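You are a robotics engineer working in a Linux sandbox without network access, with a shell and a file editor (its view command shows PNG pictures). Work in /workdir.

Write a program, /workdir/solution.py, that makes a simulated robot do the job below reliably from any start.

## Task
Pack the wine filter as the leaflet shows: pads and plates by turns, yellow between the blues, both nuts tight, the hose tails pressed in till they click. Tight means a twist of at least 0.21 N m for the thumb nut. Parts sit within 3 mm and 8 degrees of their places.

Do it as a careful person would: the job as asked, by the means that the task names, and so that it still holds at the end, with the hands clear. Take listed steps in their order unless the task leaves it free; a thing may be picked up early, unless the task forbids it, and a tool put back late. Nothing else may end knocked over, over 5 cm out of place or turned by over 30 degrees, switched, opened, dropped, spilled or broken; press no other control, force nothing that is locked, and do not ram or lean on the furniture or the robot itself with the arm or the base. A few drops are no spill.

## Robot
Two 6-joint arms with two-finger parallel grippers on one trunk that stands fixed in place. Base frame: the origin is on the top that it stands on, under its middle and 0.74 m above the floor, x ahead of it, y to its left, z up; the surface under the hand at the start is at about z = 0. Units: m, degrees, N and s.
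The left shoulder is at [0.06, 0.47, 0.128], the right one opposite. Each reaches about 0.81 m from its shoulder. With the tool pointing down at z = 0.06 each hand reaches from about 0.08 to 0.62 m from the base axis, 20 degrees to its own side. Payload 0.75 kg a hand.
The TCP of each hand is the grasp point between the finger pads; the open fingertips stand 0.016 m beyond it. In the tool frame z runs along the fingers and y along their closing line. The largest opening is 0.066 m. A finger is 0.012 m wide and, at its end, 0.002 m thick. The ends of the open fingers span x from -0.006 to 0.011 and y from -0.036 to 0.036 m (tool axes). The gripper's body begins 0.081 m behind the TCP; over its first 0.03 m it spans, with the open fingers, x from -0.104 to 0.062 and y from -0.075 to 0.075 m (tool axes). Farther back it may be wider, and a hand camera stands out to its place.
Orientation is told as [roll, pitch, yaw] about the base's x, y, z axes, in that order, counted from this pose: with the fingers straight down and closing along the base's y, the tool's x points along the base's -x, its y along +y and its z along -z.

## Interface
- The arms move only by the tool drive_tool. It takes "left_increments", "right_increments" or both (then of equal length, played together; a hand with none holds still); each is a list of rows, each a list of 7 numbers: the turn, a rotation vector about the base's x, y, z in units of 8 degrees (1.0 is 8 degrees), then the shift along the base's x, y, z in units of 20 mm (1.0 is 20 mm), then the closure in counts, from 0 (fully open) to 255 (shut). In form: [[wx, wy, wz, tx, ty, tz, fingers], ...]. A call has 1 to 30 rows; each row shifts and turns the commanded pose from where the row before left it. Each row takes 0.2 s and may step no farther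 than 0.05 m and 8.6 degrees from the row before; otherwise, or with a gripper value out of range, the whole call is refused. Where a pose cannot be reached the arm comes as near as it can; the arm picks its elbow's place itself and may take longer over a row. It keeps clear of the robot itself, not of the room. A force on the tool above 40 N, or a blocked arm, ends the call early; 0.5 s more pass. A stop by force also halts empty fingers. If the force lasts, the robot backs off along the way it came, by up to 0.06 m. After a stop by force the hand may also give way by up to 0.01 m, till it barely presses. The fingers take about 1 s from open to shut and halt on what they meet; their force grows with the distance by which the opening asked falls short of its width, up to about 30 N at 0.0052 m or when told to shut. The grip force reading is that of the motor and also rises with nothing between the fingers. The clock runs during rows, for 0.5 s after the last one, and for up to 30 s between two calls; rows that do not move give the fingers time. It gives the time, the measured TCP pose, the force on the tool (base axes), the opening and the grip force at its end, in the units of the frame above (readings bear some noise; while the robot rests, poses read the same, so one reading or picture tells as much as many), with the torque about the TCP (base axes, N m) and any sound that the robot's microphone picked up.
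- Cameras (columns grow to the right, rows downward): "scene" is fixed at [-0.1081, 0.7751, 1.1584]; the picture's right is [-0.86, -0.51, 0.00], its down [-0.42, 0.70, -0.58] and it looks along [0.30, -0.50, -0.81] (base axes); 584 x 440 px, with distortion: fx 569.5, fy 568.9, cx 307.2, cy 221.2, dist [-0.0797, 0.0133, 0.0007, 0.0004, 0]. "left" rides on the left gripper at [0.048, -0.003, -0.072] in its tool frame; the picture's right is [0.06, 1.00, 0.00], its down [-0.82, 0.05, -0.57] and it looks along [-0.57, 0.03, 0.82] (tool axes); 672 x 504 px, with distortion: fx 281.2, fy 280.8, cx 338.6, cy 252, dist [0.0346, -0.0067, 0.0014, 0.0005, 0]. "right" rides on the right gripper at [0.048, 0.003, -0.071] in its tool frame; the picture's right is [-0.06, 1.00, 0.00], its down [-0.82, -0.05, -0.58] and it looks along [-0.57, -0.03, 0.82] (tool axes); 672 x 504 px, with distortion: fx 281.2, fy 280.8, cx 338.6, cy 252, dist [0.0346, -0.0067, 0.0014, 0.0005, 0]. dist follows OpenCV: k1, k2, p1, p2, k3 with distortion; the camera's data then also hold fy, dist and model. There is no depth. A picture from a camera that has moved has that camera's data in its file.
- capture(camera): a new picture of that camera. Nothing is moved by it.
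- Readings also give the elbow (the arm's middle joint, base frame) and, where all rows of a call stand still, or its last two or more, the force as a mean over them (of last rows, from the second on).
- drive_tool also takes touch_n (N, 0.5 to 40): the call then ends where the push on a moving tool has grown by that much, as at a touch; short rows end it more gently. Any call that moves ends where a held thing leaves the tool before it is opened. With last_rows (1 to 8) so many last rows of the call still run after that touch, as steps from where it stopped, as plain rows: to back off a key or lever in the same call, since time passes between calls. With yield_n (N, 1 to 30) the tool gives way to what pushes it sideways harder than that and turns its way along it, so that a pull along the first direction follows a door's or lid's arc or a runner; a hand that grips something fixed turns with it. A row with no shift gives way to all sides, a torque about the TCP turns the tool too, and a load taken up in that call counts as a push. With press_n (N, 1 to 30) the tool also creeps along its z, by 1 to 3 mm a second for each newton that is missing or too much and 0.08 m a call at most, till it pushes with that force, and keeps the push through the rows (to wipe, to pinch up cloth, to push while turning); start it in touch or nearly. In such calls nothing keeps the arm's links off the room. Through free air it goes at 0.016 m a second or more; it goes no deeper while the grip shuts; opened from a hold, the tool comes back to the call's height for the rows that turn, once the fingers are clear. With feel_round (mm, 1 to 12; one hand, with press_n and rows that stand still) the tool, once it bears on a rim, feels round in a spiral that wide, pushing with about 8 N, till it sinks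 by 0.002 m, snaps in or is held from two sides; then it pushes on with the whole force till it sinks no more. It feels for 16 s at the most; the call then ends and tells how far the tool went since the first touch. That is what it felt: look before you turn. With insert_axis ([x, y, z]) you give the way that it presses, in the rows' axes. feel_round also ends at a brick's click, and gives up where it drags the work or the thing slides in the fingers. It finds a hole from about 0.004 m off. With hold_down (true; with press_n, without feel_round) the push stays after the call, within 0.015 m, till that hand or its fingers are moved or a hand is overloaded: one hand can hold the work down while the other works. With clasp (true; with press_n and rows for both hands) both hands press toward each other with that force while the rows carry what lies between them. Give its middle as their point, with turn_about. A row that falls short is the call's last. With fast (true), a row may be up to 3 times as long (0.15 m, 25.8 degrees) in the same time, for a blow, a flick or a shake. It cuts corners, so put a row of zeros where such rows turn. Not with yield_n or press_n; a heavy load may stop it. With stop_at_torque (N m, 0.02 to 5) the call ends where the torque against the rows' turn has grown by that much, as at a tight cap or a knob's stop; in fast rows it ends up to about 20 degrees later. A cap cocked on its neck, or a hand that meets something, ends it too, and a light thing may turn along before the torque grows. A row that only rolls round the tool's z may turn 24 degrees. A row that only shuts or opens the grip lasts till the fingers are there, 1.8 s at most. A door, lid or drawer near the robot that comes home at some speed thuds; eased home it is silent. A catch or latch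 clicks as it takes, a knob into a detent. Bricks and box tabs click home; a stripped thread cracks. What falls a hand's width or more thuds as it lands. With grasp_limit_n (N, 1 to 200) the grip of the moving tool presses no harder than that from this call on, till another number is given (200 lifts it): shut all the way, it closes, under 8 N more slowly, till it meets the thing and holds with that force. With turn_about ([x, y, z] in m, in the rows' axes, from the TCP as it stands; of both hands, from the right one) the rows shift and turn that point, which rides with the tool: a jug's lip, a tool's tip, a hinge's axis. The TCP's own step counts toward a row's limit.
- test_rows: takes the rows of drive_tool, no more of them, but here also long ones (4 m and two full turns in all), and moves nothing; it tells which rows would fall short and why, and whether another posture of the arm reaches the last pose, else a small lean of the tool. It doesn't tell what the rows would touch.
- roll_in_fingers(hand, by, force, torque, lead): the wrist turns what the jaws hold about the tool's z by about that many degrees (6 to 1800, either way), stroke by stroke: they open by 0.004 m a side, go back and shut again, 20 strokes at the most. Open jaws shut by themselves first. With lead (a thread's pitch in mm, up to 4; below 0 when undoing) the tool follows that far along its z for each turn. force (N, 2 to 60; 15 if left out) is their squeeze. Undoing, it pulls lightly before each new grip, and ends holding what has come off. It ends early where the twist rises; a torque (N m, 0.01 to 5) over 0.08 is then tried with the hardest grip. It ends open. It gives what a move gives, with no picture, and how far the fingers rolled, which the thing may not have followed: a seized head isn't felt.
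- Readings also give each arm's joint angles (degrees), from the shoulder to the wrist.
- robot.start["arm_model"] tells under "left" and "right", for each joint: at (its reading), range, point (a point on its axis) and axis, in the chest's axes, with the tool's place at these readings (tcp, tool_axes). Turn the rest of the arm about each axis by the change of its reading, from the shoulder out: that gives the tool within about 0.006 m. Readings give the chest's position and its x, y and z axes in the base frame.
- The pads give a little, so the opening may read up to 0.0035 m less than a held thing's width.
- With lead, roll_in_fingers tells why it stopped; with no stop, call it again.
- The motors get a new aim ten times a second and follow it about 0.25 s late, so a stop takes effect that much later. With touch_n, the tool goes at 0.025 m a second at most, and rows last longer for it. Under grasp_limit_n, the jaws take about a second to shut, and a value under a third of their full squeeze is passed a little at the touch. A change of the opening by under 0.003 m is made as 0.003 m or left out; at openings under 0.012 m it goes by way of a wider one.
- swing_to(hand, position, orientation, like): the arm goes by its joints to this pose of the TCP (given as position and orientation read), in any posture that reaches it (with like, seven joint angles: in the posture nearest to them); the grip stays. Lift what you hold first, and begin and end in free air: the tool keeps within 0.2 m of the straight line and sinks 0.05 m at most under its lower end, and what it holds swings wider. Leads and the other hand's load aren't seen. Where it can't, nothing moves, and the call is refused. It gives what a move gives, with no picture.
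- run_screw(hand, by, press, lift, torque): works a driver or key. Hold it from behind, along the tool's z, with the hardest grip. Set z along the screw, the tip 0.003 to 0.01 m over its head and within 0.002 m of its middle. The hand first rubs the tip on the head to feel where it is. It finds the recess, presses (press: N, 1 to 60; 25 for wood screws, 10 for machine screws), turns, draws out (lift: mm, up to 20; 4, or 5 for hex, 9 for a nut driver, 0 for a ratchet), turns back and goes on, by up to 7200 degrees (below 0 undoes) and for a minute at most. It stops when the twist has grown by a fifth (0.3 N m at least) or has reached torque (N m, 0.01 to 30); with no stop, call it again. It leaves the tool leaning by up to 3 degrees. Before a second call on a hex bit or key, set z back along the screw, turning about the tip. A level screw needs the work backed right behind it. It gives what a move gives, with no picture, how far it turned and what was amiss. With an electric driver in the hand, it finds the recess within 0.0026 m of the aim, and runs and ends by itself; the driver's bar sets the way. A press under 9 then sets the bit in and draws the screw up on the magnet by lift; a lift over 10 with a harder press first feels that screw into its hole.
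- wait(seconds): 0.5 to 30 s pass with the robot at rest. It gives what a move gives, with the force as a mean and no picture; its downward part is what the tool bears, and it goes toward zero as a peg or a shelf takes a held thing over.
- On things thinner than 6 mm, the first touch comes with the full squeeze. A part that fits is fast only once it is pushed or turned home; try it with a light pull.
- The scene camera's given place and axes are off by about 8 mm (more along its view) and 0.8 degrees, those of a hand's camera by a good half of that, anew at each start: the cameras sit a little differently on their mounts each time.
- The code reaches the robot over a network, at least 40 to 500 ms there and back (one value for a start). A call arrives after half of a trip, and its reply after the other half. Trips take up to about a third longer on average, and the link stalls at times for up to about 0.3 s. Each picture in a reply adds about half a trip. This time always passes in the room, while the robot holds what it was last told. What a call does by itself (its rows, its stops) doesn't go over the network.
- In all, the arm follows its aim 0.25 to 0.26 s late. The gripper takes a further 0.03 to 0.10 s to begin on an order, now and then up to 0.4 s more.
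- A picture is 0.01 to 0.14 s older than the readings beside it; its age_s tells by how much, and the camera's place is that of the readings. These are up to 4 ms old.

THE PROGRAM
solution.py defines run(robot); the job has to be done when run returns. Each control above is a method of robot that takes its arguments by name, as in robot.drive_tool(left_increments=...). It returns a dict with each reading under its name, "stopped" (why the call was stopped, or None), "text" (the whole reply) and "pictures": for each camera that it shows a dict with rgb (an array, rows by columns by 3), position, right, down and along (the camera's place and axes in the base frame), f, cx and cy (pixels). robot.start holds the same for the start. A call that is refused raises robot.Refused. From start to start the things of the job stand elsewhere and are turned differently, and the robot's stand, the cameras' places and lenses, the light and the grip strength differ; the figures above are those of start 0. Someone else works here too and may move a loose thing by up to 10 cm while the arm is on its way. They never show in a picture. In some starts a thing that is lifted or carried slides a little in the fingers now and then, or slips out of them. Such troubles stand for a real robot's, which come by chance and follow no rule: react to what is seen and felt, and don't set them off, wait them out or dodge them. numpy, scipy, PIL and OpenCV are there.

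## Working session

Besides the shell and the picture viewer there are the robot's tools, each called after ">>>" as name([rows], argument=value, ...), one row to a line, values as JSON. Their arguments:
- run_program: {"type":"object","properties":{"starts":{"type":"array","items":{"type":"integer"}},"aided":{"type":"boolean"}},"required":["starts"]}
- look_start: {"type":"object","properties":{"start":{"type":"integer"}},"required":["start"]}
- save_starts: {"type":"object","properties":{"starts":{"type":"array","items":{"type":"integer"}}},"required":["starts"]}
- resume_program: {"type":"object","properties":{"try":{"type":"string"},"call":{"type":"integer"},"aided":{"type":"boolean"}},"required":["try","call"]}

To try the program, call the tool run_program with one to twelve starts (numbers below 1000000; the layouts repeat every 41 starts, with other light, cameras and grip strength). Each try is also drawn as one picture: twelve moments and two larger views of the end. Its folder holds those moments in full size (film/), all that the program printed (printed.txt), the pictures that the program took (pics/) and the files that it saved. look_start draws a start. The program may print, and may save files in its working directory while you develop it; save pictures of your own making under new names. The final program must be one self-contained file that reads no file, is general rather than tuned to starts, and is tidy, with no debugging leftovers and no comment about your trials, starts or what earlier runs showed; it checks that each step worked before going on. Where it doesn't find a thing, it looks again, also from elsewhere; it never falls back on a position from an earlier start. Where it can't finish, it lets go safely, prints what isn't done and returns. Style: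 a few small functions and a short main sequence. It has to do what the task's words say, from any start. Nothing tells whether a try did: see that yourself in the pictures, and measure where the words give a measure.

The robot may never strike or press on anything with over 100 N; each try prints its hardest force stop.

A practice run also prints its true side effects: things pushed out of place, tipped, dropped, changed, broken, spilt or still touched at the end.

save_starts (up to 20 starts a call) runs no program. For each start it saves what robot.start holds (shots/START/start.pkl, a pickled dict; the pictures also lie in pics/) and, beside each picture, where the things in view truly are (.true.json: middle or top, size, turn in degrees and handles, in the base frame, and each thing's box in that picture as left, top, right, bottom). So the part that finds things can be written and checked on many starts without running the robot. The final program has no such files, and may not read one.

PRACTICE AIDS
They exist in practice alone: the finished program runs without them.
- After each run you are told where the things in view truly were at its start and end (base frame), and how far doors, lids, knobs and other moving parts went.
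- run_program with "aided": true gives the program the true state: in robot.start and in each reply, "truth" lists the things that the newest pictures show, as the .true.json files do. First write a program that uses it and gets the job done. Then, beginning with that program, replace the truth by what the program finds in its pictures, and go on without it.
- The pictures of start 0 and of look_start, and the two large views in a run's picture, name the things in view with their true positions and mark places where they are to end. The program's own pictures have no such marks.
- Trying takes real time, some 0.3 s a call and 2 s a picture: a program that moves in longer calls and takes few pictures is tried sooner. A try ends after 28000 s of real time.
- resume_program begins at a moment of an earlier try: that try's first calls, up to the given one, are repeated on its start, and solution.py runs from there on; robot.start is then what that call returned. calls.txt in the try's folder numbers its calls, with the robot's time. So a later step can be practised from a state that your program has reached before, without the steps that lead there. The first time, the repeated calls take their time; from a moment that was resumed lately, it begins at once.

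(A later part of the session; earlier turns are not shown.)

>>> run_program(starts=[4129,20532,33,34,500235,777028,41038,902039,20,28,19,14])

```text
start 4129: the program ran to its end; ended at 1124 s after 625 calls; force stops 0; side effects: none; picture: runs/028_start4129/film.png
truly, at the start (base frame, m): filter pad middle [0.095, 0.27, 0.018], turned -70.0 degrees; blue filter plate middle [0.22, -0.27, 0.02], turned -73.0 degrees; filter pad middle [0.176, 0.3, 0.018], turned -70.0 degrees; yellow filter plate middle [0.387, -0.22, 0.02], turned -73.0 degrees; filter pad middle [0.258, 0.331, 0.018], turned -70.0 degrees; blue filter plate middle [0.304, -0.245, 0.02], turned -73.0 degrees; filter pad middle [0.34, 0.361, 0.018], turned -70.0 degrees; pressure plate middle [0.47, -0.194, 0.028], turned -73.0 degrees; thick washer middle [0.138, 0.083, 0.018], turned -82.0 degrees; thick washer middle [0.161, -0.068, 0.018], turned -82.0 degrees; thumb nut middle [0.13, 0.14, 0.016], turned -82.0 degrees; hose tail middle [0.146, 0.031, 0.033], turned -82.0 degrees; thumb nut middle [0.169, -0.125, 0.016], turned -82.0 degrees; hose tail middle [0.153, -0.016, 0.033], turned -82.0 degrees; pad rest middle [0.217, 0.316, 0.008], turned -70.0 degrees; fittings block middle [0.15, 0.007, 0.01], turned -82.0 degrees
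truly, at the end (base frame, m): filter pad middle [0.297, 0.022, 0.044], turned -78.0 degrees; blue filter plate middle [0.298, 0.022, 0.038], turned -78.0 degrees; filter pad middle [0.297, 0.021, 0.032], turned -78.0 degrees; yellow filter plate middle [0.298, 0.022, 0.05], turned -78.0 degrees; filter pad middle [0.297, 0.02, 0.056], turned -78.0 degrees; blue filter plate middle [0.298, 0.021, 0.062], turned -78.0 degrees; filter pad middle [0.298, 0.021, 0.068], turned -78.0 degrees; pressure plate middle [0.297, 0.02, 0.082], turned -78.0 degrees; thick washer middle [0.313, -0.05, 0.084], turned -82.0 degrees; thumb nut middle [0.283, 0.091, 0.094], turned -87.0 degrees; hose tail middle [0.292, 0.044, 0.107], turned -78.0 degrees; thumb nut middle [0.313, -0.049, 0.094], turned -72.0 degrees; hose tail middle [0.302, -0.003, 0.107], turned -77.0 degrees; pad rest middle [0.217, 0.316, 0.008], turned -70.0 degrees; plate rest middle [0.345, -0.232, 0.008], turned -73.0 degrees; stabiliser tub middle [0.529, 0.649, 0.04], turned -66.0 degrees
[262] thick washer: it does not sit in the fingers
[304] thick washer: it does not sit in the fingers
[530] thumb nut: tight at 0.34 N m
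[556] thumb nut: tight at 0.35 N m
[623] The filter is packed.

start 20532: the program ran to its end; ended at 1028 s after 555 calls; force stops 0; side effects: none; picture: runs/028_start20532/film.png
truly, at the start (base frame, m): filter pad middle [0.222, 0.39, 0.018], turned -104.0 degrees; blue filter plate middle [0.17, -0.186, 0.02], turned -87.0 degrees; filter pad middle [0.306, 0.369, 0.018], turned -104.0 degrees; yellow filter plate middle [0.344, -0.176, 0.02], turned -87.0 degrees; filter pad middle [0.391, 0.348, 0.018], turned -104.0 degrees; blue filter plate middle [0.257, -0.181, 0.02], turned -87.0 degrees; filter pad middle [0.475, 0.328, 0.018], turned -104.0 degrees; pressure plate middle [0.431, -0.171, 0.028], turned -87.0 degrees; thick washer middle [0.269, 0.188, 0.018], turned -105.0 degrees; thick washer middle [0.229, 0.041, 0.018], turned -105.0 degrees; thumb nut middle [0.284, 0.244, 0.016], turned -105.0 degrees; hose tail middle [0.255, 0.137, 0.033], turned -105.0 degrees; thumb nut middle [0.214, -0.015, 0.016], turned -105.0 degrees; hose tail middle [0.243, 0.091, 0.033], turned -105.0 degrees; pad rest middle [0.349, 0.359, 0.008], turned -104.0 degrees; fittings block middle [0.249, 0.114, 0.01], turned -105.0 degrees
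truly, at the end (base frame, m): filter pad middle [0.35, 0.084, 0.032], turned -99.0 degrees; blue filter plate middle [0.352, 0.084, 0.038], turned -99.0 degrees; filter pad middle [0.351, 0.083, 0.044], turned -99.0 degrees; yellow filter plate middle [0.351, 0.083, 0.05], turned -99.0 degrees; filter pad middle [0.351, 0.083, 0.056], turned -99.0 degrees; blue filter plate middle [0.352, 0.084, 0.062], turned -99.0 degrees; filter pad middle [0.35, 0.084, 0.068], turned -99.0 degrees; pressure plate middle [0.351, 0.084, 0.082], turned -99.0 degrees; thick washer middle [0.362, 0.155, 0.084], turned -108.0 degrees; thumb nut middle [0.362, 0.155, 0.094], turned -86.0 degrees; hose tail middle [0.347, 0.061, 0.107], turned -106.0 degrees; thumb nut middle [0.339, 0.012, 0.094], turned -74.0 degrees; hose tail middle [0.355, 0.108, 0.107], turned -108.0 degrees; pad rest middle [0.349, 0.359, 0.008], turned -104.0 degrees; plate rest middle [0.301, -0.179, 0.008], turned -87.0 degrees; fittings block middle [0.248, 0.115, 0.01], turned -105.0 degrees
[467] thumb nut: tight at 0.34 N m
[486] thumb nut: tight at 0.34 N m
[553] The filter is packed.

start 33: the program ran to its end; ended at 1077 s after 588 calls; force stops 1, the hardest at 40 N; side effects: none; picture: runs/028_start33/film.png
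truly, at the start (base frame, m): filter pad middle [0.124, 0.281, 0.018], turned -81.0 degrees; blue filter plate middle [0.175, -0.267, 0.02], turned -101.0 degrees; filter pad middle [0.21, 0.295, 0.018], turned -81.0 degrees; yellow filter plate middle [0.346, -0.3, 0.02], turned -101.0 degrees; filter pad middle [0.296, 0.309, 0.018], turned -81.0 degrees; blue filter plate middle [0.261, -0.284, 0.02], turned -101.0 degrees; filter pad middle [0.382, 0.323, 0.018], turned -81.0 degrees; pressure plate middle [0.431, -0.317, 0.028], turned -101.0 degrees; thick washer middle [0.229, 0.096, 0.018], turned -94.0 degrees; thick washer middle [0.218, -0.055, 0.018], turned -94.0 degrees; thumb nut middle [0.233, 0.154, 0.016], turned -94.0 degrees; hose tail middle [0.225, 0.044, 0.033], turned -94.0 degrees; thumb nut middle [0.214, -0.113, 0.016], turned -94.0 degrees; hose tail middle [0.222, -0.004, 0.033], turned -94.0 degrees; pad rest middle [0.253, 0.302, 0.008], turned -81.0 degrees; fittings block middle [0.224, 0.02, 0.01], turned -94.0 degrees
truly, at the end (base frame, m): filter pad middle [0.336, 0.026, 0.032], turned -84.0 degrees; blue filter plate middle [0.335, 0.025, 0.038], turned -83.0 degrees; filter pad middle [0.336, 0.024, 0.044], turned -84.0 degrees; yellow filter plate middle [0.336, 0.024, 0.05], turned -84.0 degrees; filter pad middle [0.336, 0.024, 0.056], turned -84.0 degrees; blue filter plate middle [0.336, 0.026, 0.062], turned -84.0 degrees; filter pad middle [0.336, 0.024, 0.068], turned -84.0 degrees; pressure plate middle [0.335, 0.025, 0.082], turned -84.0 degrees; thick washer middle [0.343, -0.047, 0.084], turned -107.0 degrees; thumb nut middle [0.328, 0.096, 0.094], turned -80.0 degrees; hose tail middle [0.332, 0.049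, 0.107], turned -98.0 degrees; thumb nut middle [0.343, -0.047, 0.094], turned -70.0 degrees; hose tail middle [0.338, 0.001, 0.107], turned -105.0 degrees; pad rest middle [0.253, 0.302, 0.008], turned -81.0 degrees; plate rest middle [0.304, -0.292, 0.008], turned -101.0 degrees; fittings block middle [0.223, 0.02, 0.01], turned -94.0 degrees
[497] thumb nut: tight at 0.36 N m
[516] thumb nut: tight at 0.36 N m
[586] The filter is packed.

start 34: the program ran to its end; ended at 1042 s after 587 calls; force stops 0; side effects: none; picture: runs/028_start34/film.png
truly, at the start (base frame, m): filter pad middle [0.187, 0.328, 0.018], turned -99.0 degrees; blue filter plate middle [0.233, -0.24, 0.02], turned -106.0 degrees; filter pad middle [0.273, 0.314, 0.018], turned -99.0 degrees; yellow filter plate middle [0.4, -0.288, 0.02], turned -106.0 degrees; filter pad middle [0.359, 0.299, 0.018], turned -99.0 degrees; blue filter plate middle [0.316, -0.264, 0.02], turned -106.0 degrees; filter pad middle [0.445, 0.285, 0.018], turned -99.0 degrees; pressure plate middle [0.49, -0.317, 0.028], turned -102.0 degrees; thick washer middle [0.188, 0.1, 0.018], turned -93.0 degrees; thick washer middle [0.179, -0.052, 0.018], turned -93.0 degrees; thumb nut middle [0.192, 0.158, 0.016], turned -93.0 degrees; hose tail middle [0.185, 0.048, 0.033], turned -93.0 degrees; thumb nut middle [0.176, -0.109, 0.016], turned -93.0 degrees; hose tail middle [0.182, 0.0, 0.033], turned -93.0 degrees; pad rest middle [0.316, 0.307, 0.008], turned -99.0 degrees; plate rest middle [0.358, -0.276, 0.008], turned -106.0 degrees
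truly, at the end (base frame, m): filter pad middle [0.335, 0.028, 0.032], turned -93.0 degrees; blue filter plate middle [0.334, 0.027, 0.038], turned 87.0 degrees; filter pad middle [0.333, 0.028, 0.044], turned -93.0 degrees; yellow filter plate middle [0.334, 0.027, 0.05], turned -93.0 degrees; filter pad middle [0.334, 0.027, 0.056], turned -93.0 degrees; blue filter plate middle [0.334, 0.028, 0.062], turned -93.0 degrees; filter pad middle [0.334, 0.026, 0.068], turned -94.0 degrees; pressure plate middle [0.335, 0.028, 0.082], turned -93.0 degrees; thick washer middle [0.339, 0.1, 0.084], turned -95.0 degrees; thick washer middle [0.33, -0.044, 0.084], turned -95.0 degrees; thumb nut middle [0.338, 0.099, 0.094], turned -77.0 degrees; hose tail middle [0.336, 0.052, 0.107], turned -101.0 degrees; thumb nut middle [0.33, -0.045, 0.094], turned -74.0 degrees; hose tail middle [0.333, 0.004, 0.107], turned -98.0 degrees; pad rest middle [0.316, 0.307, 0.008], turned -99.0 degrees; plate rest middle [0.358, -0.276, 0.008], turned -106.0 degrees
[248] thick washer: it is not where it was seen
[488] thumb nut: tight at 0.35 N m
[508] thumb nut: tight at 0.36 N m
[585] The filter is packed.

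start 500235: the program ran to its end; ended at 1164 s after 662 calls; force stops 0; side effects: none; picture: runs/028_start500235/film.png
truly, at the start (base frame, m): filter pad middle [0.108, 0.263, 0.018], turned -93.0 degrees; blue filter plate middle [0.328, -0.365, 0.02], turned -83.0 degrees; filter pad middle [0.195, 0.258, 0.018], turned -93.0 degrees; yellow filter plate middle [0.501, -0.345, 0.02], turned -83.0 degrees; filter pad middle [0.281, 0.253, 0.018], turned -93.0 degrees; blue filter plate middle [0.414, -0.355, 0.02], turned -83.0 degrees; filter pad middle [0.368, 0.248, 0.018], turned -93.0 degrees; pressure plate middle [0.587, -0.335, 0.028], turned -83.0 degrees; thick washer middle [0.244, 0.042, 0.018], turned -77.0 degrees; thick washer middle [0.278, -0.106, 0.018], turned -77.0 degrees; thumb nut middle [0.231, 0.099, 0.016], turned -77.0 degrees; hose tail middle [0.256, -0.009, 0.033], turned -77.0 degrees; thumb nut middle [0.291, -0.163, 0.016], turned -77.0 degrees; hose tail middle [0.266, -0.055, 0.033], turned -77.0 degrees; fittings block middle [0.261, -0.032, 0.01], turned -77.0 degrees; pad rest middle [0.238, 0.255, 0.008], turned -93.0 degrees
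truly, at the end (base frame, m): filter pad middle [0.367, -0.035, 0.032], turned 98.0 degrees; blue filter plate middle [0.367, -0.034, 0.038], turned -82.0 degrees; filter pad middle [0.366, -0.035, 0.044], turned -82.0 degrees; yellow filter plate middle [0.367, -0.034, 0.05], turned -82.0 degrees; filter pad middle [0.367, -0.035, 0.056], turned -82.0 degrees; blue filter plate middle [0.367, -0.034, 0.062], turned -82.0 degrees; filter pad middle [0.368, -0.035, 0.068], turned -82.0 degrees; pressure plate middle [0.367, -0.034, 0.082], turned -82.0 degrees; thick washer middle [0.377, -0.106, 0.084], turned -72.0 degrees; thumb nut middle [0.357, 0.036, 0.094], turned -55.0 degrees; hose tail middle [0.364, -0.01, 0.107], turned -96.0 degrees; thumb nut middle [0.377, -0.106, 0.094], turned -47.0 degrees; hose tail middle [0.371, -0.058, 0.107], turned -70.0 degrees; pad rest middle [0.238, 0.255, 0.008], turned -93.0 degrees; plate rest middle [0.457, -0.35, 0.008], turned -83.0 degrees; fittings block middle [0.261, -0.034, 0.01], turned -77.0 degrees
[333] thick washer: it does not sit in the fingers
[558] thumb nut: tight at 0.34 N m
[576] thumb nut: tight at 0.35 N m
[660] The filter is packed.

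start 777028: the program ran to its end; ended at 1032 s after 604 calls; force stops 0; side effects: none; picture: runs/028_start777028/film.png
truly, at the start (base frame, m): filter pad middle [0.3, 0.314, 0.018], turned -98.0 degrees; blue filter plate middle [0.146, -0.275, 0.02], turned -108.0 degrees; filter pad middle [0.386, 0.303, 0.018], turned -98.0 degrees; yellow filter plate middle [0.312, -0.328, 0.02], turned -108.0 degrees; filter pad middle [0.472, 0.291, 0.018], turned -98.0 degrees; blue filter plate middle [0.229, -0.301, 0.02], turned -108.0 degrees; filter pad middle [0.559, 0.28, 0.018], turned -98.0 degrees; pressure plate middle [0.395, -0.355, 0.028], turned -108.0 degrees; thick washer middle [0.235, 0.058, 0.018], turned -90.0 degrees; thick washer middle [0.234, -0.094, 0.018], turned -90.0 degrees; thumb nut middle [0.236, 0.116, 0.016], turned -90.0 degrees; hose tail middle [0.235, 0.006, 0.033], turned -90.0 degrees; thumb nut middle [0.251, -0.159, 0.016], turned -122.0 degrees; hose tail middle [0.235, -0.042, 0.033], turned -90.0 degrees; fittings block middle [0.235, -0.018, 0.01], turned -90.0 degrees; plate rest middle [0.27, -0.315, 0.008], turned -108.0 degrees
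truly, at the end (base frame, m): filter pad middle [0.321, -0.011, 0.032], turned -97.0 degrees; blue filter plate middle [0.323, -0.011, 0.038], turned -97.0 degrees; filter pad middle [0.322, -0.012, 0.044], turned -97.0 degrees; yellow filter plate middle [0.323, -0.011, 0.05], turned -97.0 degrees; filter pad middle [0.322, -0.01, 0.056], turned -97.0 degrees; blue filter plate middle [0.323, -0.011, 0.062], turned -97.0 degrees; filter pad middle [0.322, -0.011, 0.068], turned -96.0 degrees; pressure plate middle [0.323, -0.01, 0.082], turned -97.0 degrees; thick washer middle [0.314, -0.082, 0.084], turned -107.0 degrees; thumb nut middle [0.331, 0.061, 0.094], turned -79.0 degrees; hose tail middle [0.326, 0.014, 0.107], turned -93.0 degrees; thumb nut middle [0.314, -0.082, 0.094], turned -95.0 degrees; hose tail middle [0.32, -0.034, 0.107], turned -89.0 degrees; plate rest middle [0.27, -0.315, 0.008], turned -108.0 degrees; pad rest middle [0.429, 0.297, 0.008], turned -98.0 degrees; fittings block middle [0.236, -0.015, 0.01], turned -90.0 degrees
[289] thick washer: it does not sit in the fingers
[507] thumb nut: tight at 0.34 N m
[527] thumb nut: tight at 0.34 N m
[602] The filter is packed.

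start 41038: the program ran to its end; ended at 1309 s after 603 calls; force stops 0; side effects: none; picture: runs/028_start41038/film.png
truly, at the start (base frame, m): filter pad middle [0.253, 0.347, 0.018], turned -82.0 degrees; blue filter plate middle [0.077, -0.168, 0.02], turned -115.0 degrees; filter pad middle [0.339, 0.36, 0.018], turned -82.0 degrees; yellow filter plate middle [0.234, -0.243, 0.02], turned -115.0 degrees; filter pad middle [0.425, 0.372, 0.018], turned -82.0 degrees; blue filter plate middle [0.156, -0.205, 0.02], turned -115.0 degrees; filter pad middle [0.511, 0.385, 0.018], turned -82.0 degrees; pressure plate middle [0.313, -0.28, 0.028], turned -115.0 degrees; thick washer middle [0.203, 0.163, 0.018], turned -98.0 degrees; thick washer middle [0.181, 0.012, 0.018], turned -98.0 degrees; thumb nut middle [0.211, 0.22, 0.016], turned -98.0 degrees; hose tail middle [0.195, 0.111, 0.033], turned -98.0 degrees; thumb nut middle [0.191, -0.058, 0.016], turned -168.0 degrees; hose tail middle [0.189, 0.064, 0.033], turned -98.0 degrees; fittings block middle [0.192, 0.087, 0.01], turned -98.0 degrees; pad rest middle [0.382, 0.366, 0.008], turned -82.0 degrees
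truly, at the end (base frame, m): filter pad middle [0.298, 0.061, 0.032], turned -102.0 degrees; blue filter plate middle [0.298, 0.06, 0.062], turned 78.0 degrees; filter pad middle [0.298, 0.061, 0.044], turned -102.0 degrees; yellow filter plate middle [0.298, 0.059, 0.05], turned -102.0 degrees; blue filter plate middle [0.299, 0.06, 0.038], turned -102.0 degrees; filter pad middle [0.298, 0.059, 0.068], turned -102.0 degrees; pressure plate middle [0.298, 0.059, 0.082], turned 77.0 degrees; thick washer middle [0.313, 0.129, 0.084], turned -77.0 degrees; thumb nut middle [0.314, 0.13, 0.094], turned -68.0 degrees; hose tail middle [0.293, 0.036, 0.107], turned -107.0 degrees; thumb nut middle [0.283, -0.01, 0.094], turned -130.0 degrees; hose tail middle [0.303, 0.082, 0.107], turned -102.0 degrees; pad rest middle [0.382, 0.366, 0.008], turned -82.0 degrees; plate rest middle [0.195, -0.224, 0.008], turned -115.0 degrees; fittings block middle [0.192, 0.089, 0.01], turned -98.0 degrees; leaflet middle [0.562, -0.092, 0.133], turned -98.0 degrees
[497] thumb nut: tight at 0.36 N m
[519] thumb nut: tight at 0.38 N m
[601] The filter is packed.

start 902039: the program ran to its end; ended at 1178 s after 627 calls; force stops 0; side effects: none; picture: runs/028_start902039/film.png
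truly, at the start (base frame, m): filter pad middle [0.259, 0.3, 0.018], turned -81.0 degrees; blue filter plate middle [0.213, -0.243, 0.02], turned -94.0 degrees; filter pad middle [0.345, 0.313, 0.018], turned -81.0 degrees; yellow filter plate middle [0.387, -0.256, 0.02], turned -94.0 degrees; filter pad middle [0.431, 0.327, 0.018], turned -81.0 degrees; blue filter plate middle [0.3, -0.249, 0.02], turned -94.0 degrees; filter pad middle [0.517, 0.34, 0.018], turned -81.0 degrees; pressure plate middle [0.474, -0.262, 0.028], turned -94.0 degrees; thick washer middle [0.147, 0.089, 0.018], turned -54.0 degrees; thick washer middle [0.236, -0.034, 0.018], turned -54.0 degrees; thumb nut middle [0.113, 0.136, 0.016], turned -54.0 degrees; hose tail middle [0.177, 0.047, 0.033], turned -54.0 degrees; thumb nut middle [0.27, -0.081, 0.016], turned -54.0 degrees; hose tail middle [0.205, 0.008, 0.033], turned -54.0 degrees; plate rest middle [0.343, -0.253, 0.008], turned -94.0 degrees; fittings block middle [0.191, 0.027, 0.01], turned -54.0 degrees
truly, at the end (base frame, m): filter pad middle [0.346, 0.046, 0.032], turned -81.0 degrees; blue filter plate middle [0.345, 0.046, 0.038], turned -81.0 degrees; filter pad middle [0.346, 0.045, 0.044], turned -81.0 degrees; yellow filter plate middle [0.345, 0.046, 0.05], turned -81.0 degrees; filter pad middle [0.346, 0.046, 0.056], turned -81.0 degrees; blue filter plate middle [0.345, 0.046, 0.062], turned -81.0 degrees; filter pad middle [0.346, 0.045, 0.068], turned -81.0 degrees; pressure plate middle [0.346, 0.047, 0.082], turned -81.0 degrees; thick washer middle [0.335, 0.117, 0.084], turned -54.0 degrees; thumb nut middle [0.334, 0.117, 0.094], turned -30.0 degrees; hose tail middle [0.342, 0.07, 0.107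], turned -53.0 degrees; thumb nut middle [0.356, -0.025, 0.094], turned -20.0 degrees; hose tail middle [0.349, 0.023, 0.107], turned -59.0 degrees; pad rest middle [0.388, 0.32, 0.008], turned -81.0 degrees; plate rest middle [0.344, -0.252, 0.008], turned -94.0 degrees; fittings block middle [0.19, 0.032, 0.01], turned -54.0 degrees
[523] thumb nut: tight at 0.34 N m
[544] thumb nut: tight at 0.35 N m
[625] The filter is packed.

start 20: the program ran to its end; ended at 1288 s after 614 calls; force stops 0; side effects: none; picture: runs/028_start20/film.png
truly, at the start (base frame, m): filter pad middle [0.247, 0.304, 0.018], turned -104.0 degrees; blue filter plate middle [0.235, -0.29, 0.02], turned -95.0 degrees; filter pad middle [0.331, 0.283, 0.018], turned -104.0 degrees; yellow filter plate middle [0.408, -0.305, 0.02], turned -95.0 degrees; filter pad middle [0.416, 0.262, 0.018], turned -104.0 degrees; blue filter plate middle [0.321, -0.298, 0.02], turned -95.0 degrees; filter pad middle [0.5, 0.241, 0.018], turned -104.0 degrees; pressure plate middle [0.495, -0.313, 0.028], turned -95.0 degrees; thick washer middle [0.222, 0.082, 0.018], turned -77.0 degrees; thick washer middle [0.255, -0.066, 0.018], turned -77.0 degrees; thumb nut middle [0.209, 0.139, 0.016], turned -77.0 degrees; hose tail middle [0.233, 0.031, 0.033], turned -77.0 degrees; thumb nut middle [0.276, -0.111, 0.016], turned 21.0 degrees; hose tail middle [0.244, -0.016, 0.033], turned -77.0 degrees; fittings block middle [0.238, 0.008, 0.01], turned -77.0 degrees; pad rest middle [0.374, 0.273, 0.008], turned -104.0 degrees
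truly, at the end (base frame, m): filter pad middle [0.368, 0.013, 0.032], turned -90.0 degrees; blue filter plate middle [0.368, 0.012, 0.038], turned -90.0 degrees; filter pad middle [0.369, 0.012, 0.044], turned -90.0 degrees; yellow filter plate middle [0.368, 0.013, 0.05], turned -90.0 degrees; filter pad middle [0.368, 0.012, 0.056], turned -90.0 degrees; blue filter plate middle [0.368, 0.012, 0.062], turned -91.0 degrees; filter pad middle [0.368, 0.012, 0.068], turned -91.0 degrees; pressure plate middle [0.368, 0.013, 0.082], turned -90.0 degrees; thick washer middle [0.368, -0.06, 0.084], turned -72.0 degrees; thumb nut middle [0.369, 0.084, 0.094], turned -74.0 degrees; hose tail middle [0.368, 0.037, 0.107], turned -75.0 degrees; thumb nut middle [0.367, -0.06, 0.094], turned 17.0 degrees; hose tail middle [0.368, -0.011, 0.107], turned -71.0 degrees; plate rest middle [0.364, -0.301, 0.008], turned -95.0 degrees; pad rest middle [0.374, 0.273, 0.008], turned -104.0 degrees; fittings block middle [0.238, 0.007, 0.01], turned -78.0 degrees
[308] thumb nut: stopped in row 4 (left hand): the held thing left the tool; the commanded pose is now the measured one
[508] thumb nut: tight at 0.33 N m
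[528] thumb nut: tight at 0.35 N m
[612] The filter is packed.

start 28: the program ran to its end; ended at 1078 s after 592 calls; force stops 0; side effects: none; picture: runs/028_start28/film.png
truly, at the start (base frame, m): filter pad middle [0.152, 0.284, 0.018], turned -110.0 degrees; blue filter plate middle [0.225, -0.346, 0.02], turned -77.0 degrees; filter pad middle [0.234, 0.255, 0.018], turned -110.0 degrees; yellow filter plate middle [0.395, -0.308, 0.02], turned -77.0 degrees; filter pad middle [0.316, 0.226, 0.018], turned -110.0 degrees; blue filter plate middle [0.31, -0.327, 0.02], turned -77.0 degrees; filter pad middle [0.398, 0.196, 0.018], turned -110.0 degrees; pressure plate middle [0.48, -0.288, 0.028], turned -77.0 degrees; thick washer middle [0.255, 0.039, 0.018], turned -105.0 degrees; thick washer middle [0.216, -0.108, 0.018], turned -105.0 degrees; thumb nut middle [0.255, 0.083, 0.016], turned -124.0 degrees; hose tail middle [0.241, -0.011, 0.033], turned -105.0 degrees; thumb nut middle [0.201, -0.164, 0.016], turned -105.0 degrees; hose tail middle [0.229, -0.057, 0.033], turned -105.0 degrees; fittings block middle [0.235, -0.034, 0.01], turned -105.0 degrees; plate rest middle [0.353, -0.317, 0.008], turned -77.0 degrees
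truly, at the end (base frame, m): filter pad middle [0.335, -0.029, 0.032], turned 86.0 degrees; blue filter plate middle [0.335, -0.029, 0.038], turned -94.0 degrees; filter pad middle [0.334, -0.028, 0.044], turned -94.0 degrees; yellow filter plate middle [0.334, -0.029, 0.05], turned -94.0 degrees; filter pad middle [0.335, -0.03, 0.056], turned -94.0 degrees; blue filter plate middle [0.335, -0.028, 0.062], turned -94.0 degrees; filter pad middle [0.334, -0.029, 0.068], turned -94.0 degrees; pressure plate middle [0.335, -0.028, 0.082], turned -94.0 degrees; thick washer middle [0.33, -0.101, 0.084], turned -108.0 degrees; thick washer middle [0.339, 0.042, 0.084], turned -93.0 degrees; thumb nut middle [0.339, 0.043, 0.094], turned -106.0 degrees; hose tail middle [0.337, -0.004, 0.107], turned -106.0 degrees; thumb nut middle [0.33, -0.101, 0.094], turned -78.0 degrees; hose tail middle [0.334, -0.052, 0.107], turned -110.0 degrees; plate rest middle [0.353, -0.317, 0.008], turned -77.0 degrees; pad rest middle [0.275, 0.24, 0.008], turned -110.0 degrees
[491] thumb nut: tight at 0.37 N m
[510] thumb nut: tight at 0.35 N m
[590] The filter is packed.

start 19: the program ran to its end; ended at 1053 s after 606 calls; force stops 1, the hardest at 40 N; side effects: none; picture: runs/028_start19/film.png
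truly, at the start (base frame, m): filter pad middle [0.226, 0.448, 0.018], turned -81.0 degrees; blue filter plate middle [0.163, -0.094, 0.02], turned -113.0 degrees; filter pad middle [0.312, 0.462, 0.018], turned -81.0 degrees; yellow filter plate middle [0.323, -0.163, 0.02], turned -113.0 degrees; filter pad middle [0.398, 0.475, 0.018], turned -81.0 degrees; blue filter plate middle [0.243, -0.128, 0.02], turned -113.0 degrees; filter pad middle [0.484, 0.489, 0.018], turned -81.0 degrees; pressure plate middle [0.403, -0.198, 0.028], turned -113.0 degrees; thick washer middle [0.277, 0.246, 0.018], turned -90.0 degrees; thick washer middle [0.278, 0.094, 0.018], turned -90.0 degrees; thumb nut middle [0.277, 0.304, 0.016], turned -90.0 degrees; hose tail middle [0.278, 0.194, 0.033], turned -90.0 degrees; thumb nut middle [0.299, 0.013, 0.012], turned -122.0 degrees; hose tail middle [0.278, 0.146, 0.033], turned -90.0 degrees; pad rest middle [0.355, 0.468, 0.008], turned -81.0 degrees; fittings block middle [0.278, 0.17, 0.01], turned -90.0 degrees
truly, at the end (base frame, m): filter pad middle [0.385, 0.154, 0.044], turned -96.0 degrees; blue filter plate middle [0.385, 0.153, 0.038], turned -97.0 degrees; filter pad middle [0.385, 0.154, 0.032], turned -97.0 degrees; yellow filter plate middle [0.386, 0.153, 0.05], turned -96.0 degrees; filter pad middle [0.385, 0.153, 0.056], turned -96.0 degrees; blue filter plate middle [0.386, 0.153, 0.062], turned -97.0 degrees; filter pad middle [0.385, 0.153, 0.068], turned -97.0 degrees; pressure plate middle [0.385, 0.153, 0.082], turned -97.0 degrees; thick washer middle [0.393, 0.224, 0.084], turned -89.0 degrees; thumb nut middle [0.394, 0.225, 0.094], turned -69.0 degrees; hose tail middle [0.388, 0.177,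 0.107], turned -94.0 degrees; thumb nut middle [0.377, 0.082, 0.094], turned -27.0 degrees; hose tail middle [0.382, 0.129, 0.107], turned -94.0 degrees; pad rest middle [0.355, 0.468, 0.008], turned -81.0 degrees; fittings block middle [0.276, 0.174, 0.01], turned -90.0 degrees; plate rest middle [0.283, -0.146, 0.008], turned -113.0 degrees
[499] thumb nut: tight at 0.34 N m
[517] thumb nut: tight at 0.36 N m
[604] The filter is packed.

start 14: the program ran to its end; ended at 760 s after 395 calls; force stops 0; side effects: none; picture: runs/028_start14/film.png
truly, at the start (base frame, m): filter pad middle [0.275, 0.301, 0.018], turned -75.0 degrees; blue filter plate middle [0.121, -0.246, 0.02], turned -93.0 degrees; filter pad middle [0.359, 0.324, 0.018], turned -75.0 degrees; yellow filter plate middle [0.294, -0.256, 0.02], turned -93.0 degrees; filter pad middle [0.443, 0.347, 0.018], turned -75.0 degrees; blue filter plate middle [0.208, -0.251, 0.02], turned -93.0 degrees; filter pad middle [0.527, 0.37, 0.018], turned -75.0 degrees; pressure plate middle [0.381, -0.261, 0.028], turned -93.0 degrees; thick washer middle [0.244, 0.098, 0.018], turned -100.0 degrees; thick washer middle [0.219, -0.052, 0.018], turned -100.0 degrees; thumb nut middle [0.276, 0.165, 0.016], turned -123.0 degrees; hose tail middle [0.235, 0.047, 0.033], turned -100.0 degrees; thumb nut middle [0.209, -0.109, 0.016], turned -100.0 degrees; hose tail middle [0.227, -0.001, 0.033], turned -100.0 degrees; fittings block middle [0.231, 0.023, 0.01], turned -100.0 degrees; leaflet middle [0.596, -0.095, 0.133], turned -103.0 degrees
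truly, at the end (base frame, m): filter pad middle [0.323, 0.016, 0.032], turned -89.0 degrees; blue filter plate middle [0.324, 0.015, 0.038], turned -90.0 degrees; filter pad middle [0.323, 0.016, 0.044], turned -89.0 degrees; yellow filter plate middle [0.323, 0.016, 0.05], turned -89.0 degrees; filter pad middle [0.324, 0.017, 0.056], turned -89.0 degrees; blue filter plate middle [0.324, 0.017, 0.062], turned -89.0 degrees; filter pad middle [0.325, 0.017, 0.068], turned -90.0 degrees; pressure plate middle [0.324, 0.017, 0.082], turned -89.0 degrees; thick washer middle [0.323, 0.088, 0.084], turned -105.0 degrees; thick washer middle [0.325, -0.056, 0.084], turned -104.0 degrees; thumb nut middle [0.28, 0.168, 0.013], turned -114.0 degrees; hose tail middle [0.235, 0.047, 0.033], turned -100.0 degrees; thumb nut middle [0.209, -0.109, 0.016], turned -100.0 degrees; hose tail middle [0.227, 0.0, 0.033], turned -100.0 degrees; plate rest middle [0.251, -0.254, 0.008], turned -93.0 degrees; pad rest middle [0.401, 0.336, 0.008], turned -75.0 degrees
[347] thumb nut: no hand can get at it
[353] thumb nut: no hand can get at it
[359] thumb nut: no hand can get at it
[365] thumb nut: no hand can get at it
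[371] thumb nut: no hand can get at it
[377] thumb nut: no hand can get at it
[383] thumb nut: no hand can get at it
[389] thumb nut: no hand can get at it
[391] Stopped: the thumb nut could not be put on. Not done: put_on thumb nut; run_down thumb nut; put_on thumb nut; run_down thumb nut; tighten thumb nut; tighten thumb nut; put_on hose tail; press_home hose tail; put_on hose tail; press_home hose tail
```

```bash
cd /workdir && sed -n '/STEP 10/,$p' runs/028_start14/log.txt | cut -c1-130 | head -60; echo; grep -B12 -A12 "left the tool" runs/028_start20/log.txt | cut -c1-130 | head -40
```

```text
 344    656 STEP 10 put_on thumb nut 72 real 596
 344    656   v70 search nut (284.0 175.4 6.0 h9 t44.8) d [-12.7 43.0 5.0 | -2.0 7.4 -5.0] s0.81 n81
 347    666   v80 search nut (284.2 172.1 2.3 h10 t43.9) d [0.1 -1.0 0.5 | 0.2 -3.3 -3.7] s0.82 n82
 347    666 PRINT thumb nut: no hand can get at it
 351    673   v81 search nut (283.6 173.5 2.1 h9 t45.9) d [-12.3 44.3 4.8 | -4.4 -2.5 -8.9] s0.78 n79
 353    678   v82 search nut (284.5 172.6 1.6 h9 t43.9) d [0.3 -2.0 0.7 | 0.9 -0.9 -0.5] s0.80 n80
 353    678 PRINT thumb nut: no hand can get at it
 357    685   v83 search nut (283.5 173.2 3.1 h9 t45.6) d [-12.5 43.8 4.8 | -4.5 -2.8 -7.9] s0.82 n82
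 359    689   v84 search nut (283.8 172.2 3.7 h9 t44.2) d [0.2 -1.4 0.6 | 0.4 -1.0 0.6] s0.82 n82
 359    689 PRINT thumb nut: no hand can get at it
 363    696   v85 search nut (283.5 173.0 2.9 h29 t46.2) d [-3.9 46.6 30.1 | -4.5 -3.0 -8.1] s0.80 n80
 365    701   v86 search nut (283.8 172.4 2.8 h9 t44.1) d [-16.0 -8.1 -19.3 | 0.4 -0.6 -0.1] s0.79 n79
 365    701 PRINT thumb nut: no hand can get at it
 369    708   v87 search nut (283.5 173.3 2.8 h28 t46.2) d [-3.6 46.7 30.1 | -4.5 -2.7 -8.2] s0.76 n76
 371    713   v88 search nut (283.7 172.3 3.9 h28 t44.1) d [1.0 -1.9 -0.3 | 0.2 -1.1 1.2] s0.80 n80
 371    713 PRINT thumb nut: no hand can get at it
 375    720   v89 search nut (283.5 173.0 3.0 h9 t45.9) d [-13.1 44.0 5.0 | -4.5 -3.0 -8.0] s0.81 n81
 377    725   v90 search nut (283.8 172.4 3.8 h50 t43.9) d [35.8 10.8 38.2 | 0.3 -0.6 0.8] s0.82 n82
 377    725 PRINT thumb nut: no hand can get at it
 381    732   v91 search nut (283.7 173.0 3.0 h28 t46.3) d [-3.7 46.8 30.0 | -4.3 -3.0 -8.0] s0.79 n79
 383    736   v92 search nut (283.8 172.2 3.5 h9 t44.2) d [-16.2 -8.1 -19.1 | 0.1 -0.8 0.5] s0.82 n82
 383    736 PRINT thumb nut: no hand can get at it
 387    744   v93 search nut (283.5 173.1 3.8 h9 t46.1) d [-12.7 44.3 5.0 | -4.5 -2.9 -7.2] s0.79 n79
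 389    748   v94 search nut (283.8 172.3 3.6 h28 t44.1) d [17.6 4.1 18.9 | 0.3 -0.8 -0.2] s0.80 n80
 389    748 PRINT thumb nut: no hand can get at it
 391    753 PRINT Stopped: the thumb nut could not be put on. Not done: put_on thumb nut; run_down thumb nut; put_on thumb nut; ru

 286    618   v71 in_hand washer (2.9 -0.2 10.7 h-0 t179.5) d [-0.0 0.4 0.0 | 0.1 -1.1 0.0] s0.85 n51
 292    632   wiggled [-0.1 -0.2 -0.2 | -0.7 -0.1 -0.6] [4.4 6.3 1.6]
 293    632   v72 in_hand washer (2.9 -0.2 10.7 h-0 t179.8) d [-0.0 0.0 -0.0 | 0.1 -0.0 -0.1] s0.77 n46
 293    632   v72 in_hand washer (2.9 -0.2 10.7 h-0 t179.6) d [-0.0 0.2 -0.0 | 0.1 -0.0 -0.1] s0.77 n46
 297    637   v73 sighted washer (355.6 -67.8 82.2 h88 t0.0) d [0.0 -0.0 -0.0 | -0.1 -0.1 0.2] s0.67 n55
 297    637 STEP 10 put_on thumb nut 72 real 541
 297    637   v68 search nut (203.0 136.2 8.1 h0 t1.6) d [1.6 -0.2 0.0 | -1.0 6.2 -2.9] s0.88 n65
 297    637   plan left lean 0 x 0 (203.0 136.0 8.1 h-0 t0.0) (360.8 76.2 97.4 h0 t0.0)
 301    648   v74 pick nut (202.2 133.0 9.3 h0 t1.0) d [0.8 -0.4 0.0 | -0.8 -3.0 1.2] s0.85 n81
 303    650   v75 pick nut (202.0 132.6 8.9 h0 t0.3) d [-0.3 -0.2 0.0 | -0.1 -0.2 -0.4] s0.78 n75
 307    657   shut 28.3 [ 2.3 -3.3  5.5]
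 307    657   picked [-0.1 0.0 0.2 | -0.1 -0.2 -0.3]
 308    660   REPLY stopped in row 4 (left hand): the held thing left the tool; the commanded pose is now the measured one heard N
 308    660 PRINT thumb nut: stopped in row 4 (left hand): the held thing left the tool; the commanded pose is now the measured on
 312    666   v76 search nut (202.2 134.4 6.4 h0 t2.4) d [-0.4 -2.3 0.0 | 2.2 0.4 -4.6] s0.93 n90
 312    666   plan left lean 0 x 0 (201.9 134.5 6.4 h-0 t0.0) (360.8 76.2 97.4 h0 t0.0)
 315    672   v77 pick nut (201.0 134.0 9.6 h0 t0.9) d [0.9 -0.4 0.0 | -0.9 -0.5 3.2] s0.81 n78
 317    674   v78 pick nut (200.7 133.9 8.8 h0 t0.9) d [0.9 -0.1 -0.0 | -0.2 -0.0 -0.8] s0.79 n76
 321    681   shut 28.1 [-1.8  4.  -0.5]
 321    681   picked [0.4 -0.2 -0.0 | 0.1 -0.9 -0.0]
 324    687   v79 in_hand nut (-0.0 0.1 18.3 h-0 t179.4) d [0.1 -0.0 0.0 | -0.1 1.0 0.4] s0.66 n51
 324    687   v79 in_hand nut (-0.1 0.1 18.3 h0 t179.1) d [0.1 -0.5 0.0 | -0.2 0.9 0.3] s0.66 n50
 327    697   wiggled [-0.1 -0.0 -0.1 | -0.2 -0.3 -0.6] [ 2.3 -2.4  2.7]
 328    697   v80 in_hand nut (0.1 0.2 18.1 h-0 t179.4) d [0.0 -0.1 -0.0 | 0.1 0.1 -0.3] s0.73 n55
 328    697   v80 in_hand nut (-0.1 0.2 18.1 h0 t179.2) d [-0.0 -0.5 0.0 | -0.0 0.1 -0.2] s0.74 n56
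 331    701   v81 sighted nut (360.5 75.9 93.3 h88 t0.1) d [0.0 -0.0 0.0 | -0.2 -0.3 -0.7] s0.78 n74
```

```bash
cd /workdir && for r in 4129 500235 777028 34; do echo == $r; grep -B14 -A8 "PRINT thick" runs/028_start$r/log.txt | cut -c1-125 | head -46; done
```

```text
== 4129
 240    464   wiggled [-0.1 0.1 -0.0 | -0.7 -1.3 0.5] [ 6.  14.2 -1.4]
 241    464   v61 in_hand plate (1.9 -0.0 10.7 h0 t179.6) d [-0.1 -0.1 0.0 | -0.0 0.0 0.0] s0.81 n239
 241    464   v61 in_hand plate (1.9 -0.0 10.7 h0 t179.7) d [-0.1 -0.0 0.0 | 0.0 0.0 0.0] s0.80 n236
 245    469   v62 sighted plate (300.8 18.0 70.0 h102 t0.5) d [-0.0 -0.5 0.1 | -0.7 -0.8 0.0] s0.80 n248
 245    469 STEP 8 put_on thick washer 72 real 407
 245    469   v14 search washer (143.3 81.1 15.8 h-179 t19.8) d [30.6 -2.0 -175.9 | -0.7 1.1 4.8] s0.77 n66
 248    480   v63 search washer (143.5 81.3 13.8 h-148 t23.8) d [-2.6 -4.5 31.2 | 0.2 0.2 -2.0] s0.76 n64
 248    480   plan left lean 12 x 5 (143.5 81.3 13.8 h20 t23.8) (286.4 89.2 97.4 h-0 t0.0)
 251    486   v64 pick washer (143.7 81.3 13.5 h20 t22.3) d [-2.0 0.9 -0.3 | 0.2 -0.0 -0.3] s0.65 n54
 253    488   v65 pick washer (143.9 81.9 13.7 h20 t22.3) d [0.9 0.2 0.1 | 0.3 0.6 0.2] s0.64 n52
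 257    493   shut 22.0 [-0.9  6.7  1.5]
 257    493   picked [0.0 -0.3 -0.1 | -0.2 0.2 0.8]
 260    498   v66 in_hand washer (1.5 -0.1 13.8 h-0 t167.7) d [-0.0 0.0 -0.0 | -0.8 -0.3 2.0] s0.40 n25
 260    498   v66 in_hand washer (1.4 -0.0 13.9 h-0 t167.9) d [0.0 0.2 0.0 | -0.9 -0.3 2.1] s0.42 n26
 262    504 PRINT thick washer: it does not sit in the fingers
 266    510   v67 search washer (142.2 80.9 11.3 h-0 t0.6) d [-0.1 -0.6 -0.0 | 0.2 0.9 0.3] s0.90 n79
 266    510   plan left lean 0 x 2 (142.1 80.9 11.3 h-0 t0.0) (286.4 89.2 97.4 h-0 t0.0)
 269    515   v68 pick washer (142.4 81.3 14.1 h-0 t1.0) d [-0.3 -0.9 -0.0 | 0.2 0.3 2.8] s0.74 n62
 271    517   v69 pick washer (142.1 81.6 15.3 h-0 t0.2) d [-0.1 -0.1 0.0 | -0.2 0.3 1.2] s0.80 n67
 274    521   shut 22.4 [-0.6 -2.2  5.2]
 274    521   picked [-0.3 -0.0 0.0 | 0.1 -0.5 -1.2]
 277    526   v70 in_hand washer (2.8 -0.3 9.3 h0 t179.7) d [0.0 -0.0 -0.0 | 0.2 0.2 -0.5] s0.86 n51
 277    526   v70 in_hand washer (2.8 -0.3 9.3 h0 t179.7) d [0.0 -0.1 -0.0 | 0.2 0.2 -0.5] s0.86 n51
 282    537   wiggled [-0.1 0.2 0.0 | -0.0 0.4 1.5] [-0.6  1.1  2.4]
 283    537   v71 in_hand washer (2.9 -0.3 9.3 h0 t179.7) d [-0.0 -0.0 0.0 | 0.1 -0.0 -0.0] s0.77 n46
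 283    537   v71 in_hand washer (2.6 -0.3 9.6 h0 t179.0) d [0.0 -0.9 0.0 | -0.2 -0.0 0.3] s0.78 n47
 287    541   v72 sighted washer (286.8 88.7 81.4 h102 t0.0) d [0.0 -0.0 0.0 | 0.4 -0.6 -0.6] s0.72 n59
 287    541 STEP 9 put_on thick washer -72 real 484
 287    541   v67 search washer (165.2 -72.8 9.1 h0 t0.4) d [0.2 -0.3 0.0 | 1.2 -0.8 -1.9] s0.79 n67
 290    550   v73 search washer (165.3 -68.7 16.3 h148 t23.0) d [-31.1 0.4 144.1 | 0.1 4.1 7.2] s0.75 n62
 290    550   plan right lean 12 x 5 (165.3 -68.7 16.3 h-17 t23.0) (316.6 -51.5 97.4 h-0 t0.0)
 293    556   v74 pick washer (164.8 -68.7 16.8 h-17 t24.4) d [0.6 -1.6 0.2 | -0.5 -0.1 0.5] s0.78 n65
 295    558   v75 pick washer (165.1 -68.4 16.4 h-17 t24.4) d [0.8 -0.2 0.1 | 0.3 0.3 -0.4] s0.59 n47
 299    563   shut 22.4 [-0.5  0.4  4.7]
 299    563   picked [0.3 -0.0 0.2 | -0.5 -0.8 0.1]
 302    568   v76 in_hand washer (0.7 -0.5 14.6 h0 t168.0) d [0.0 0.0 0.0 | -1.3 0.3 3.5] s0.44 n27
 302    568   v76 in_hand washer (1.3 -0.4 13.8 h0 t172.4) d [0.0 4.4 0.0 | -0.7 0.3 2.7] s0.44 n28
 304    574 PRINT thick washer: it does not sit in the fingers
 308    580   v77 search washer (166.4 -68.5 14.2 h0 t0.8) d [-0.3 -0.7 0.0 | 0.4 -0.5 3.2] s0.90 n78
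 308    580   plan right lean 0 x 2 (166.4 -68.5 14.2 h-0 t0.0) (316.6 -51.5 97.4 h-0 t0.0)
 311    584   v78 pick washer (165.6 -67.6 17.1 h0 t0.4) d [-0.2 -0.3 0.0 | -0.8 0.9 3.0] s0.74 n63
 313    586   v79 pick washer (165.0 -67.1 17.5 h0 t0.2) d [-0.1 0.1 0.0 | -0.5 0.5 0.3] s0.89 n74
 316    591   shut 22.8 [1.  1.9 3.7]
 316    591   picked [0.1 0.3 -0.1 | 0.4 0.4 -1.1]
 319    596   v80 in_hand washer (2.8 -0.1 10.0 h-0 t179.7) d [-0.0 0.0 0.0 | -0.0 -0.5 0.1] s0.88 n54
 319    596   v80 in_hand washer (2.9 -0.1 9.8 h-0 t179.3) d [-0.0 0.4 0.0 | 0.1 -0.5 -0.1] s0.88 n54
== 500235
 309    552   v77 in_hand washer (3.4 0.3 10.0 h0 t167.8) d [-0.0 -0.0 0.0 | -0.0 0.0 0.0] s0.70 n42
 309    552   v77 in_hand washer (3.3 0.3 10.1 h0 t167.9) d [-0.0 -0.2 0.0 | -0.1 -0.0 0.1] s0.70 n42
 313    556   v78 sighted washer (355.8 36.0 82.8 h98 t0.0) d [-0.0 -0.0 -0.0 | 0.3 -0.1 0.8] s0.66 n54
 313    556 STEP 9 put_on thick washer -72 real 508
 313    556   v63 search washer (276.8 -103.0 10.4 h-0 t0.5) d [-0.3 0.3 -0.0 | 0.8 1.0 -0.6] s0.76 n64
 316    565   v79 search washer (277.8 -106.2 14.2 h-179 t26.8) d [40.8 3.2 -174.4 | 0.9 -3.2 3.7] s0.75 n63
 316    565   plan right lean 12 x 5 (277.8 -106.2 14.2 h6 t26.8) (374.3 -106.7 97.4 h0 t0.0)
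 319    571   v80 pick washer (277.8 -105.6 14.6 h6 t23.5) d [1.7 3.5 0.5 | 0.0 0.6 0.4] s0.61 n50
 321    572   v81 pick washer (278.8 -105.8 14.0 h6 t22.6) d [-0.9 0.8 -0.1 | 1.0 -0.2 -0.6] s0.57 n47
 327    579   UNSETTLED [-0.1 -0.1 0.1 | 0.7 0.3 1.3] [-4.9 -7.5 15. ]
 328    581   shut 22.5 [-3.5 -9.  15.3]
 328    581   picked [-0.5 0.2 0.1 | 3.0 1.6 0.7]
 331    585   v82 in_hand washer (3.8 1.0 12.5 h0 t168.2) d [-0.0 0.0 -0.0 | -1.8 -0.5 0.8] s0.41 n28
 331    585   v82 in_hand washer (3.6 1.1 14.4 h0 t173.7) d [0.0 5.5 0.0 | -1.9 -0.5 2.7] s0.42 n29
 333    590 PRINT thick washer: it does not sit in the fingers
 337    596   v83 search washer (278.1 -108.0 10.1 h-0 t0.7) d [0.1 -0.7 -0.0 | 0.1 0.0 -0.9] s0.86 n75
 337    596   plan right lean -12 x 0 (278.1 -108.0 10.1 h-0 t0.0) (374.3 -106.7 97.4 h0 t0.0)
 340    601   v84 pick washer (278.1 -108.1 14.3 h0 t0.3) d [0.1 -0.2 0.0 | -0.1 -0.1 4.2] s0.74 n61
 342    603   v85 pick washer (277.7 -108.2 15.7 h0 t0.2) d [-0.0 -0.2 0.0 | -0.4 -0.0 1.4] s0.84 n70
 347    609   shut 21.9 [-0.1  0.2  3.6]
 347    609   picked [-0.1 0.3 0.4 | -1.3 -1.1 0.0]
 350    613   v86 in_hand washer (1.0 0.5 10.3 h0 t167.8) d [0.0 -0.0 -0.0 | -0.2 1.7 -0.7] s0.83 n51
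 350    613   v86 in_hand washer (0.8 0.5 10.7 h0 t168.2) d [0.0 -0.5 -0.0 | -0.4 1.6 -0.3] s0.83 n51
== 777028
 267    476   wiggled [-0.2 0.0 0.3 | -0.4 -0.0 -0.3] [ 1.1 -1.5  2.5]
 268    476   v67 in_hand washer (2.9 0.1 10.8 h-0 t168.1) d [0.0 0.0 -0.0 | 0.0 0.0 -0.1] s0.73 n46
 268    476   v67 in_hand washer (2.9 0.1 10.7 h-0 t168.1) d [0.0 0.1 -0.0 | 0.0 0.0 -0.1] s0.73 n46
 272    480   v68 sighted washer (330.2 51.7 83.1 h82 t0.0) d [-0.0 -0.0 -0.0 | -0.3 0.2 1.1] s0.65 n54
 272    480 STEP 9 put_on thick washer -72 real 419
 272    480   v21 search washer (234.2 -97.5 12.1 h-0 t0.1) d [0.1 0.1 -0.0 | 0.2 0.5 1.1] s0.78 n65
 275    489   v69 search washer (231.8 -100.1 15.7 h147 t22.9) d [-30.2 2.3 143.8 | -2.5 -2.6 3.6] s0.75 n62
 275    489   plan right lean 12 x 5 (231.8 -100.1 15.7 h-22 t22.9) (310.6 -91.1 97.4 h0 t0.0)
 278    495   v70 pick washer (231.7 -99.5 16.1 h-21 t24.5) d [0.6 -2.0 0.2 | -0.0 0.6 0.4] s0.69 n57
 280    496   v71 pick washer (231.6 -98.9 16.2 h-21 t24.7) d [1.2 -0.6 0.1 | -0.2 0.6 0.1] s0.56 n46
 284    502   shut 22.1 [-2.1 -6.7  4.1]
 284    502   picked [0.5 0.0 0.1 | 0.6 -1.6 0.3]
 287    506   v72 in_hand washer (1.7 -0.5 14.0 h0 t168.0) d [0.0 0.0 0.0 | -1.5 1.1 2.7] s0.40 n25
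 287    506   v72 in_hand washer (3.0 -0.6 8.6 h0 t161.3) d [0.0 -6.7 0.0 | -0.1 1.1 -2.7] s0.43 n28
 289    512 PRINT thick washer: it does not sit in the fingers
 293    518   v73 search washer (234.4 -100.7 12.2 h-0 t0.7) d [0.1 -0.7 -0.0 | 0.4 -0.7 1.2] s0.91 n78
 293    518   plan right lean -12 x 0 (234.4 -100.7 12.2 h-0 t0.0) (310.6 -91.1 97.4 h0 t0.0)
 296    523   v74 pick washer (232.4 -98.2 16.8 h-0 t0.5) d [0.0 -0.5 -0.0 | -2.0 2.5 4.7] s0.78 n65
 298    524   v75 pick washer (231.4 -97.7 17.2 h-0 t0.0) d [0.0 -0.0 0.0 | -1.0 0.5 0.3] s0.83 n69
 302    530   shut 22.8 [ 0.6 -1.7  3.1]
 302    530   picked [0.1 -0.2 -0.0 | -0.0 0.3 -0.5]
 305    534   v76 in_hand washer (2.0 0.1 10.2 h-0 t168.2) d [-0.0 0.0 0.0 | -0.4 -0.1 -0.3] s0.82 n49
 305    534   v76 in_hand washer (2.2 0.1 10.1 h-0 t167.8) d [-0.0 0.4 0.0 | -0.3 -0.1 -0.5] s0.82 n49
== 34
 230    427   shut 55.6 [ 3.4 -0.5  7.6]
 230    427   picked [-0.1 0.1 0.2 | 0.4 0.3 -0.8]
 233    434   v62 in_hand plate (2.3 -0.1 14.8 h0 t171.8) d [0.0 -0.3 -0.0 | -0.7 -0.4 5.6] s0.76 n219
 233    434   v62 in_hand plate (2.3 -0.1 14.8 h0 t171.8) d [0.0 -0.3 -0.0 | -0.7 -0.4 5.6] s0.76 n219
 235    441   wiggled [0.1 -0.1 -0.1 | -0.3 -0.4 2.7] [ 7.8 13.4 -2. ]
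 236    441   v63 in_hand plate (2.3 -0.0 14.8 h0 t171.8) d [-0.1 0.0 -0.0 | 0.0 0.0 0.0] s0.79 n228
 236    441   v63 in_hand plate (2.3 -0.0 14.8 h0 t171.8) d [-0.1 0.0 -0.0 | 0.0 0.0 0.0] s0.79 n228
 240    446   v64 sighted plate (326.5 22.3 70.1 h85 t0.2) d [0.0 0.2 0.1 | 0.3 -0.8 0.1] s0.77 n257
 240    446 STEP 8 put_on thick washer 72 real 380
 240    446   v39 search washer (183.9 99.4 12.1 h0 t0.2) d [-0.2 -0.1 0.0 | -0.1 1.4 1.1] s0.77 n65
 243    456   v65 search washer (182.8 98.5 15.6 h-147 t22.5) d [29.9 2.7 -143.8 | -1.1 -0.9 3.5] s0.72 n60
 243    456   plan left lean 12 x 5 (182.8 98.5 15.6 h22 t22.5) (332.3 94.9 97.4 h-0 t0.0)
 246    462   v66 pick washer (183.1 98.4 15.4 h22 t23.8) d [-0.6 -1.7 -0.2 | 0.4 -0.0 -0.2] s0.69 n57
 248    464   v67 pick washer (183.0 98.1 15.6 h22 t24.2) d [0.2 -0.4 0.0 | -0.1 -0.3 0.1] s0.55 n43
 248    464 PRINT thick washer: it is not where it was seen
 252    470   v68 search washer (183.1 99.0 12.1 h0 t0.6) d [0.1 -0.6 0.0 | 1.1 -1.0 1.1] s0.88 n77
 252    470   plan left lean 0 x 2 (183.0 99.0 12.1 h-0 t0.0) (332.3 94.9 97.4 h-0 t0.0)
 255    475   v69 pick washer (181.9 97.9 16.3 h-0 t0.6) d [-0.0 -0.6 -0.0 | -1.2 -1.1 4.2] s0.72 n59
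 257    477   v70 pick washer (181.4 97.6 16.8 h-0 t0.2) d [-0.1 0.1 -0.0 | -0.4 -0.3 0.5] s0.86 n70
 262    483   shut 22.9 [ 0.3 -1.3  4.2]
 262    483   picked [-0.0 0.1 0.1 | 0.3 0.0 -0.6]
 265    488   v71 in_hand washer (3.3 -0.6 10.3 h0 t180.0) d [0.0 -0.0 -0.0 | 0.6 -0.6 -0.1] s0.86 n56
 265    488   v71 in_hand washer (3.3 -0.6 10.3 h0 t180.0) d [0.0 -0.1 -0.0 | 0.5 -0.6 -0.1] s0.86 n56
```

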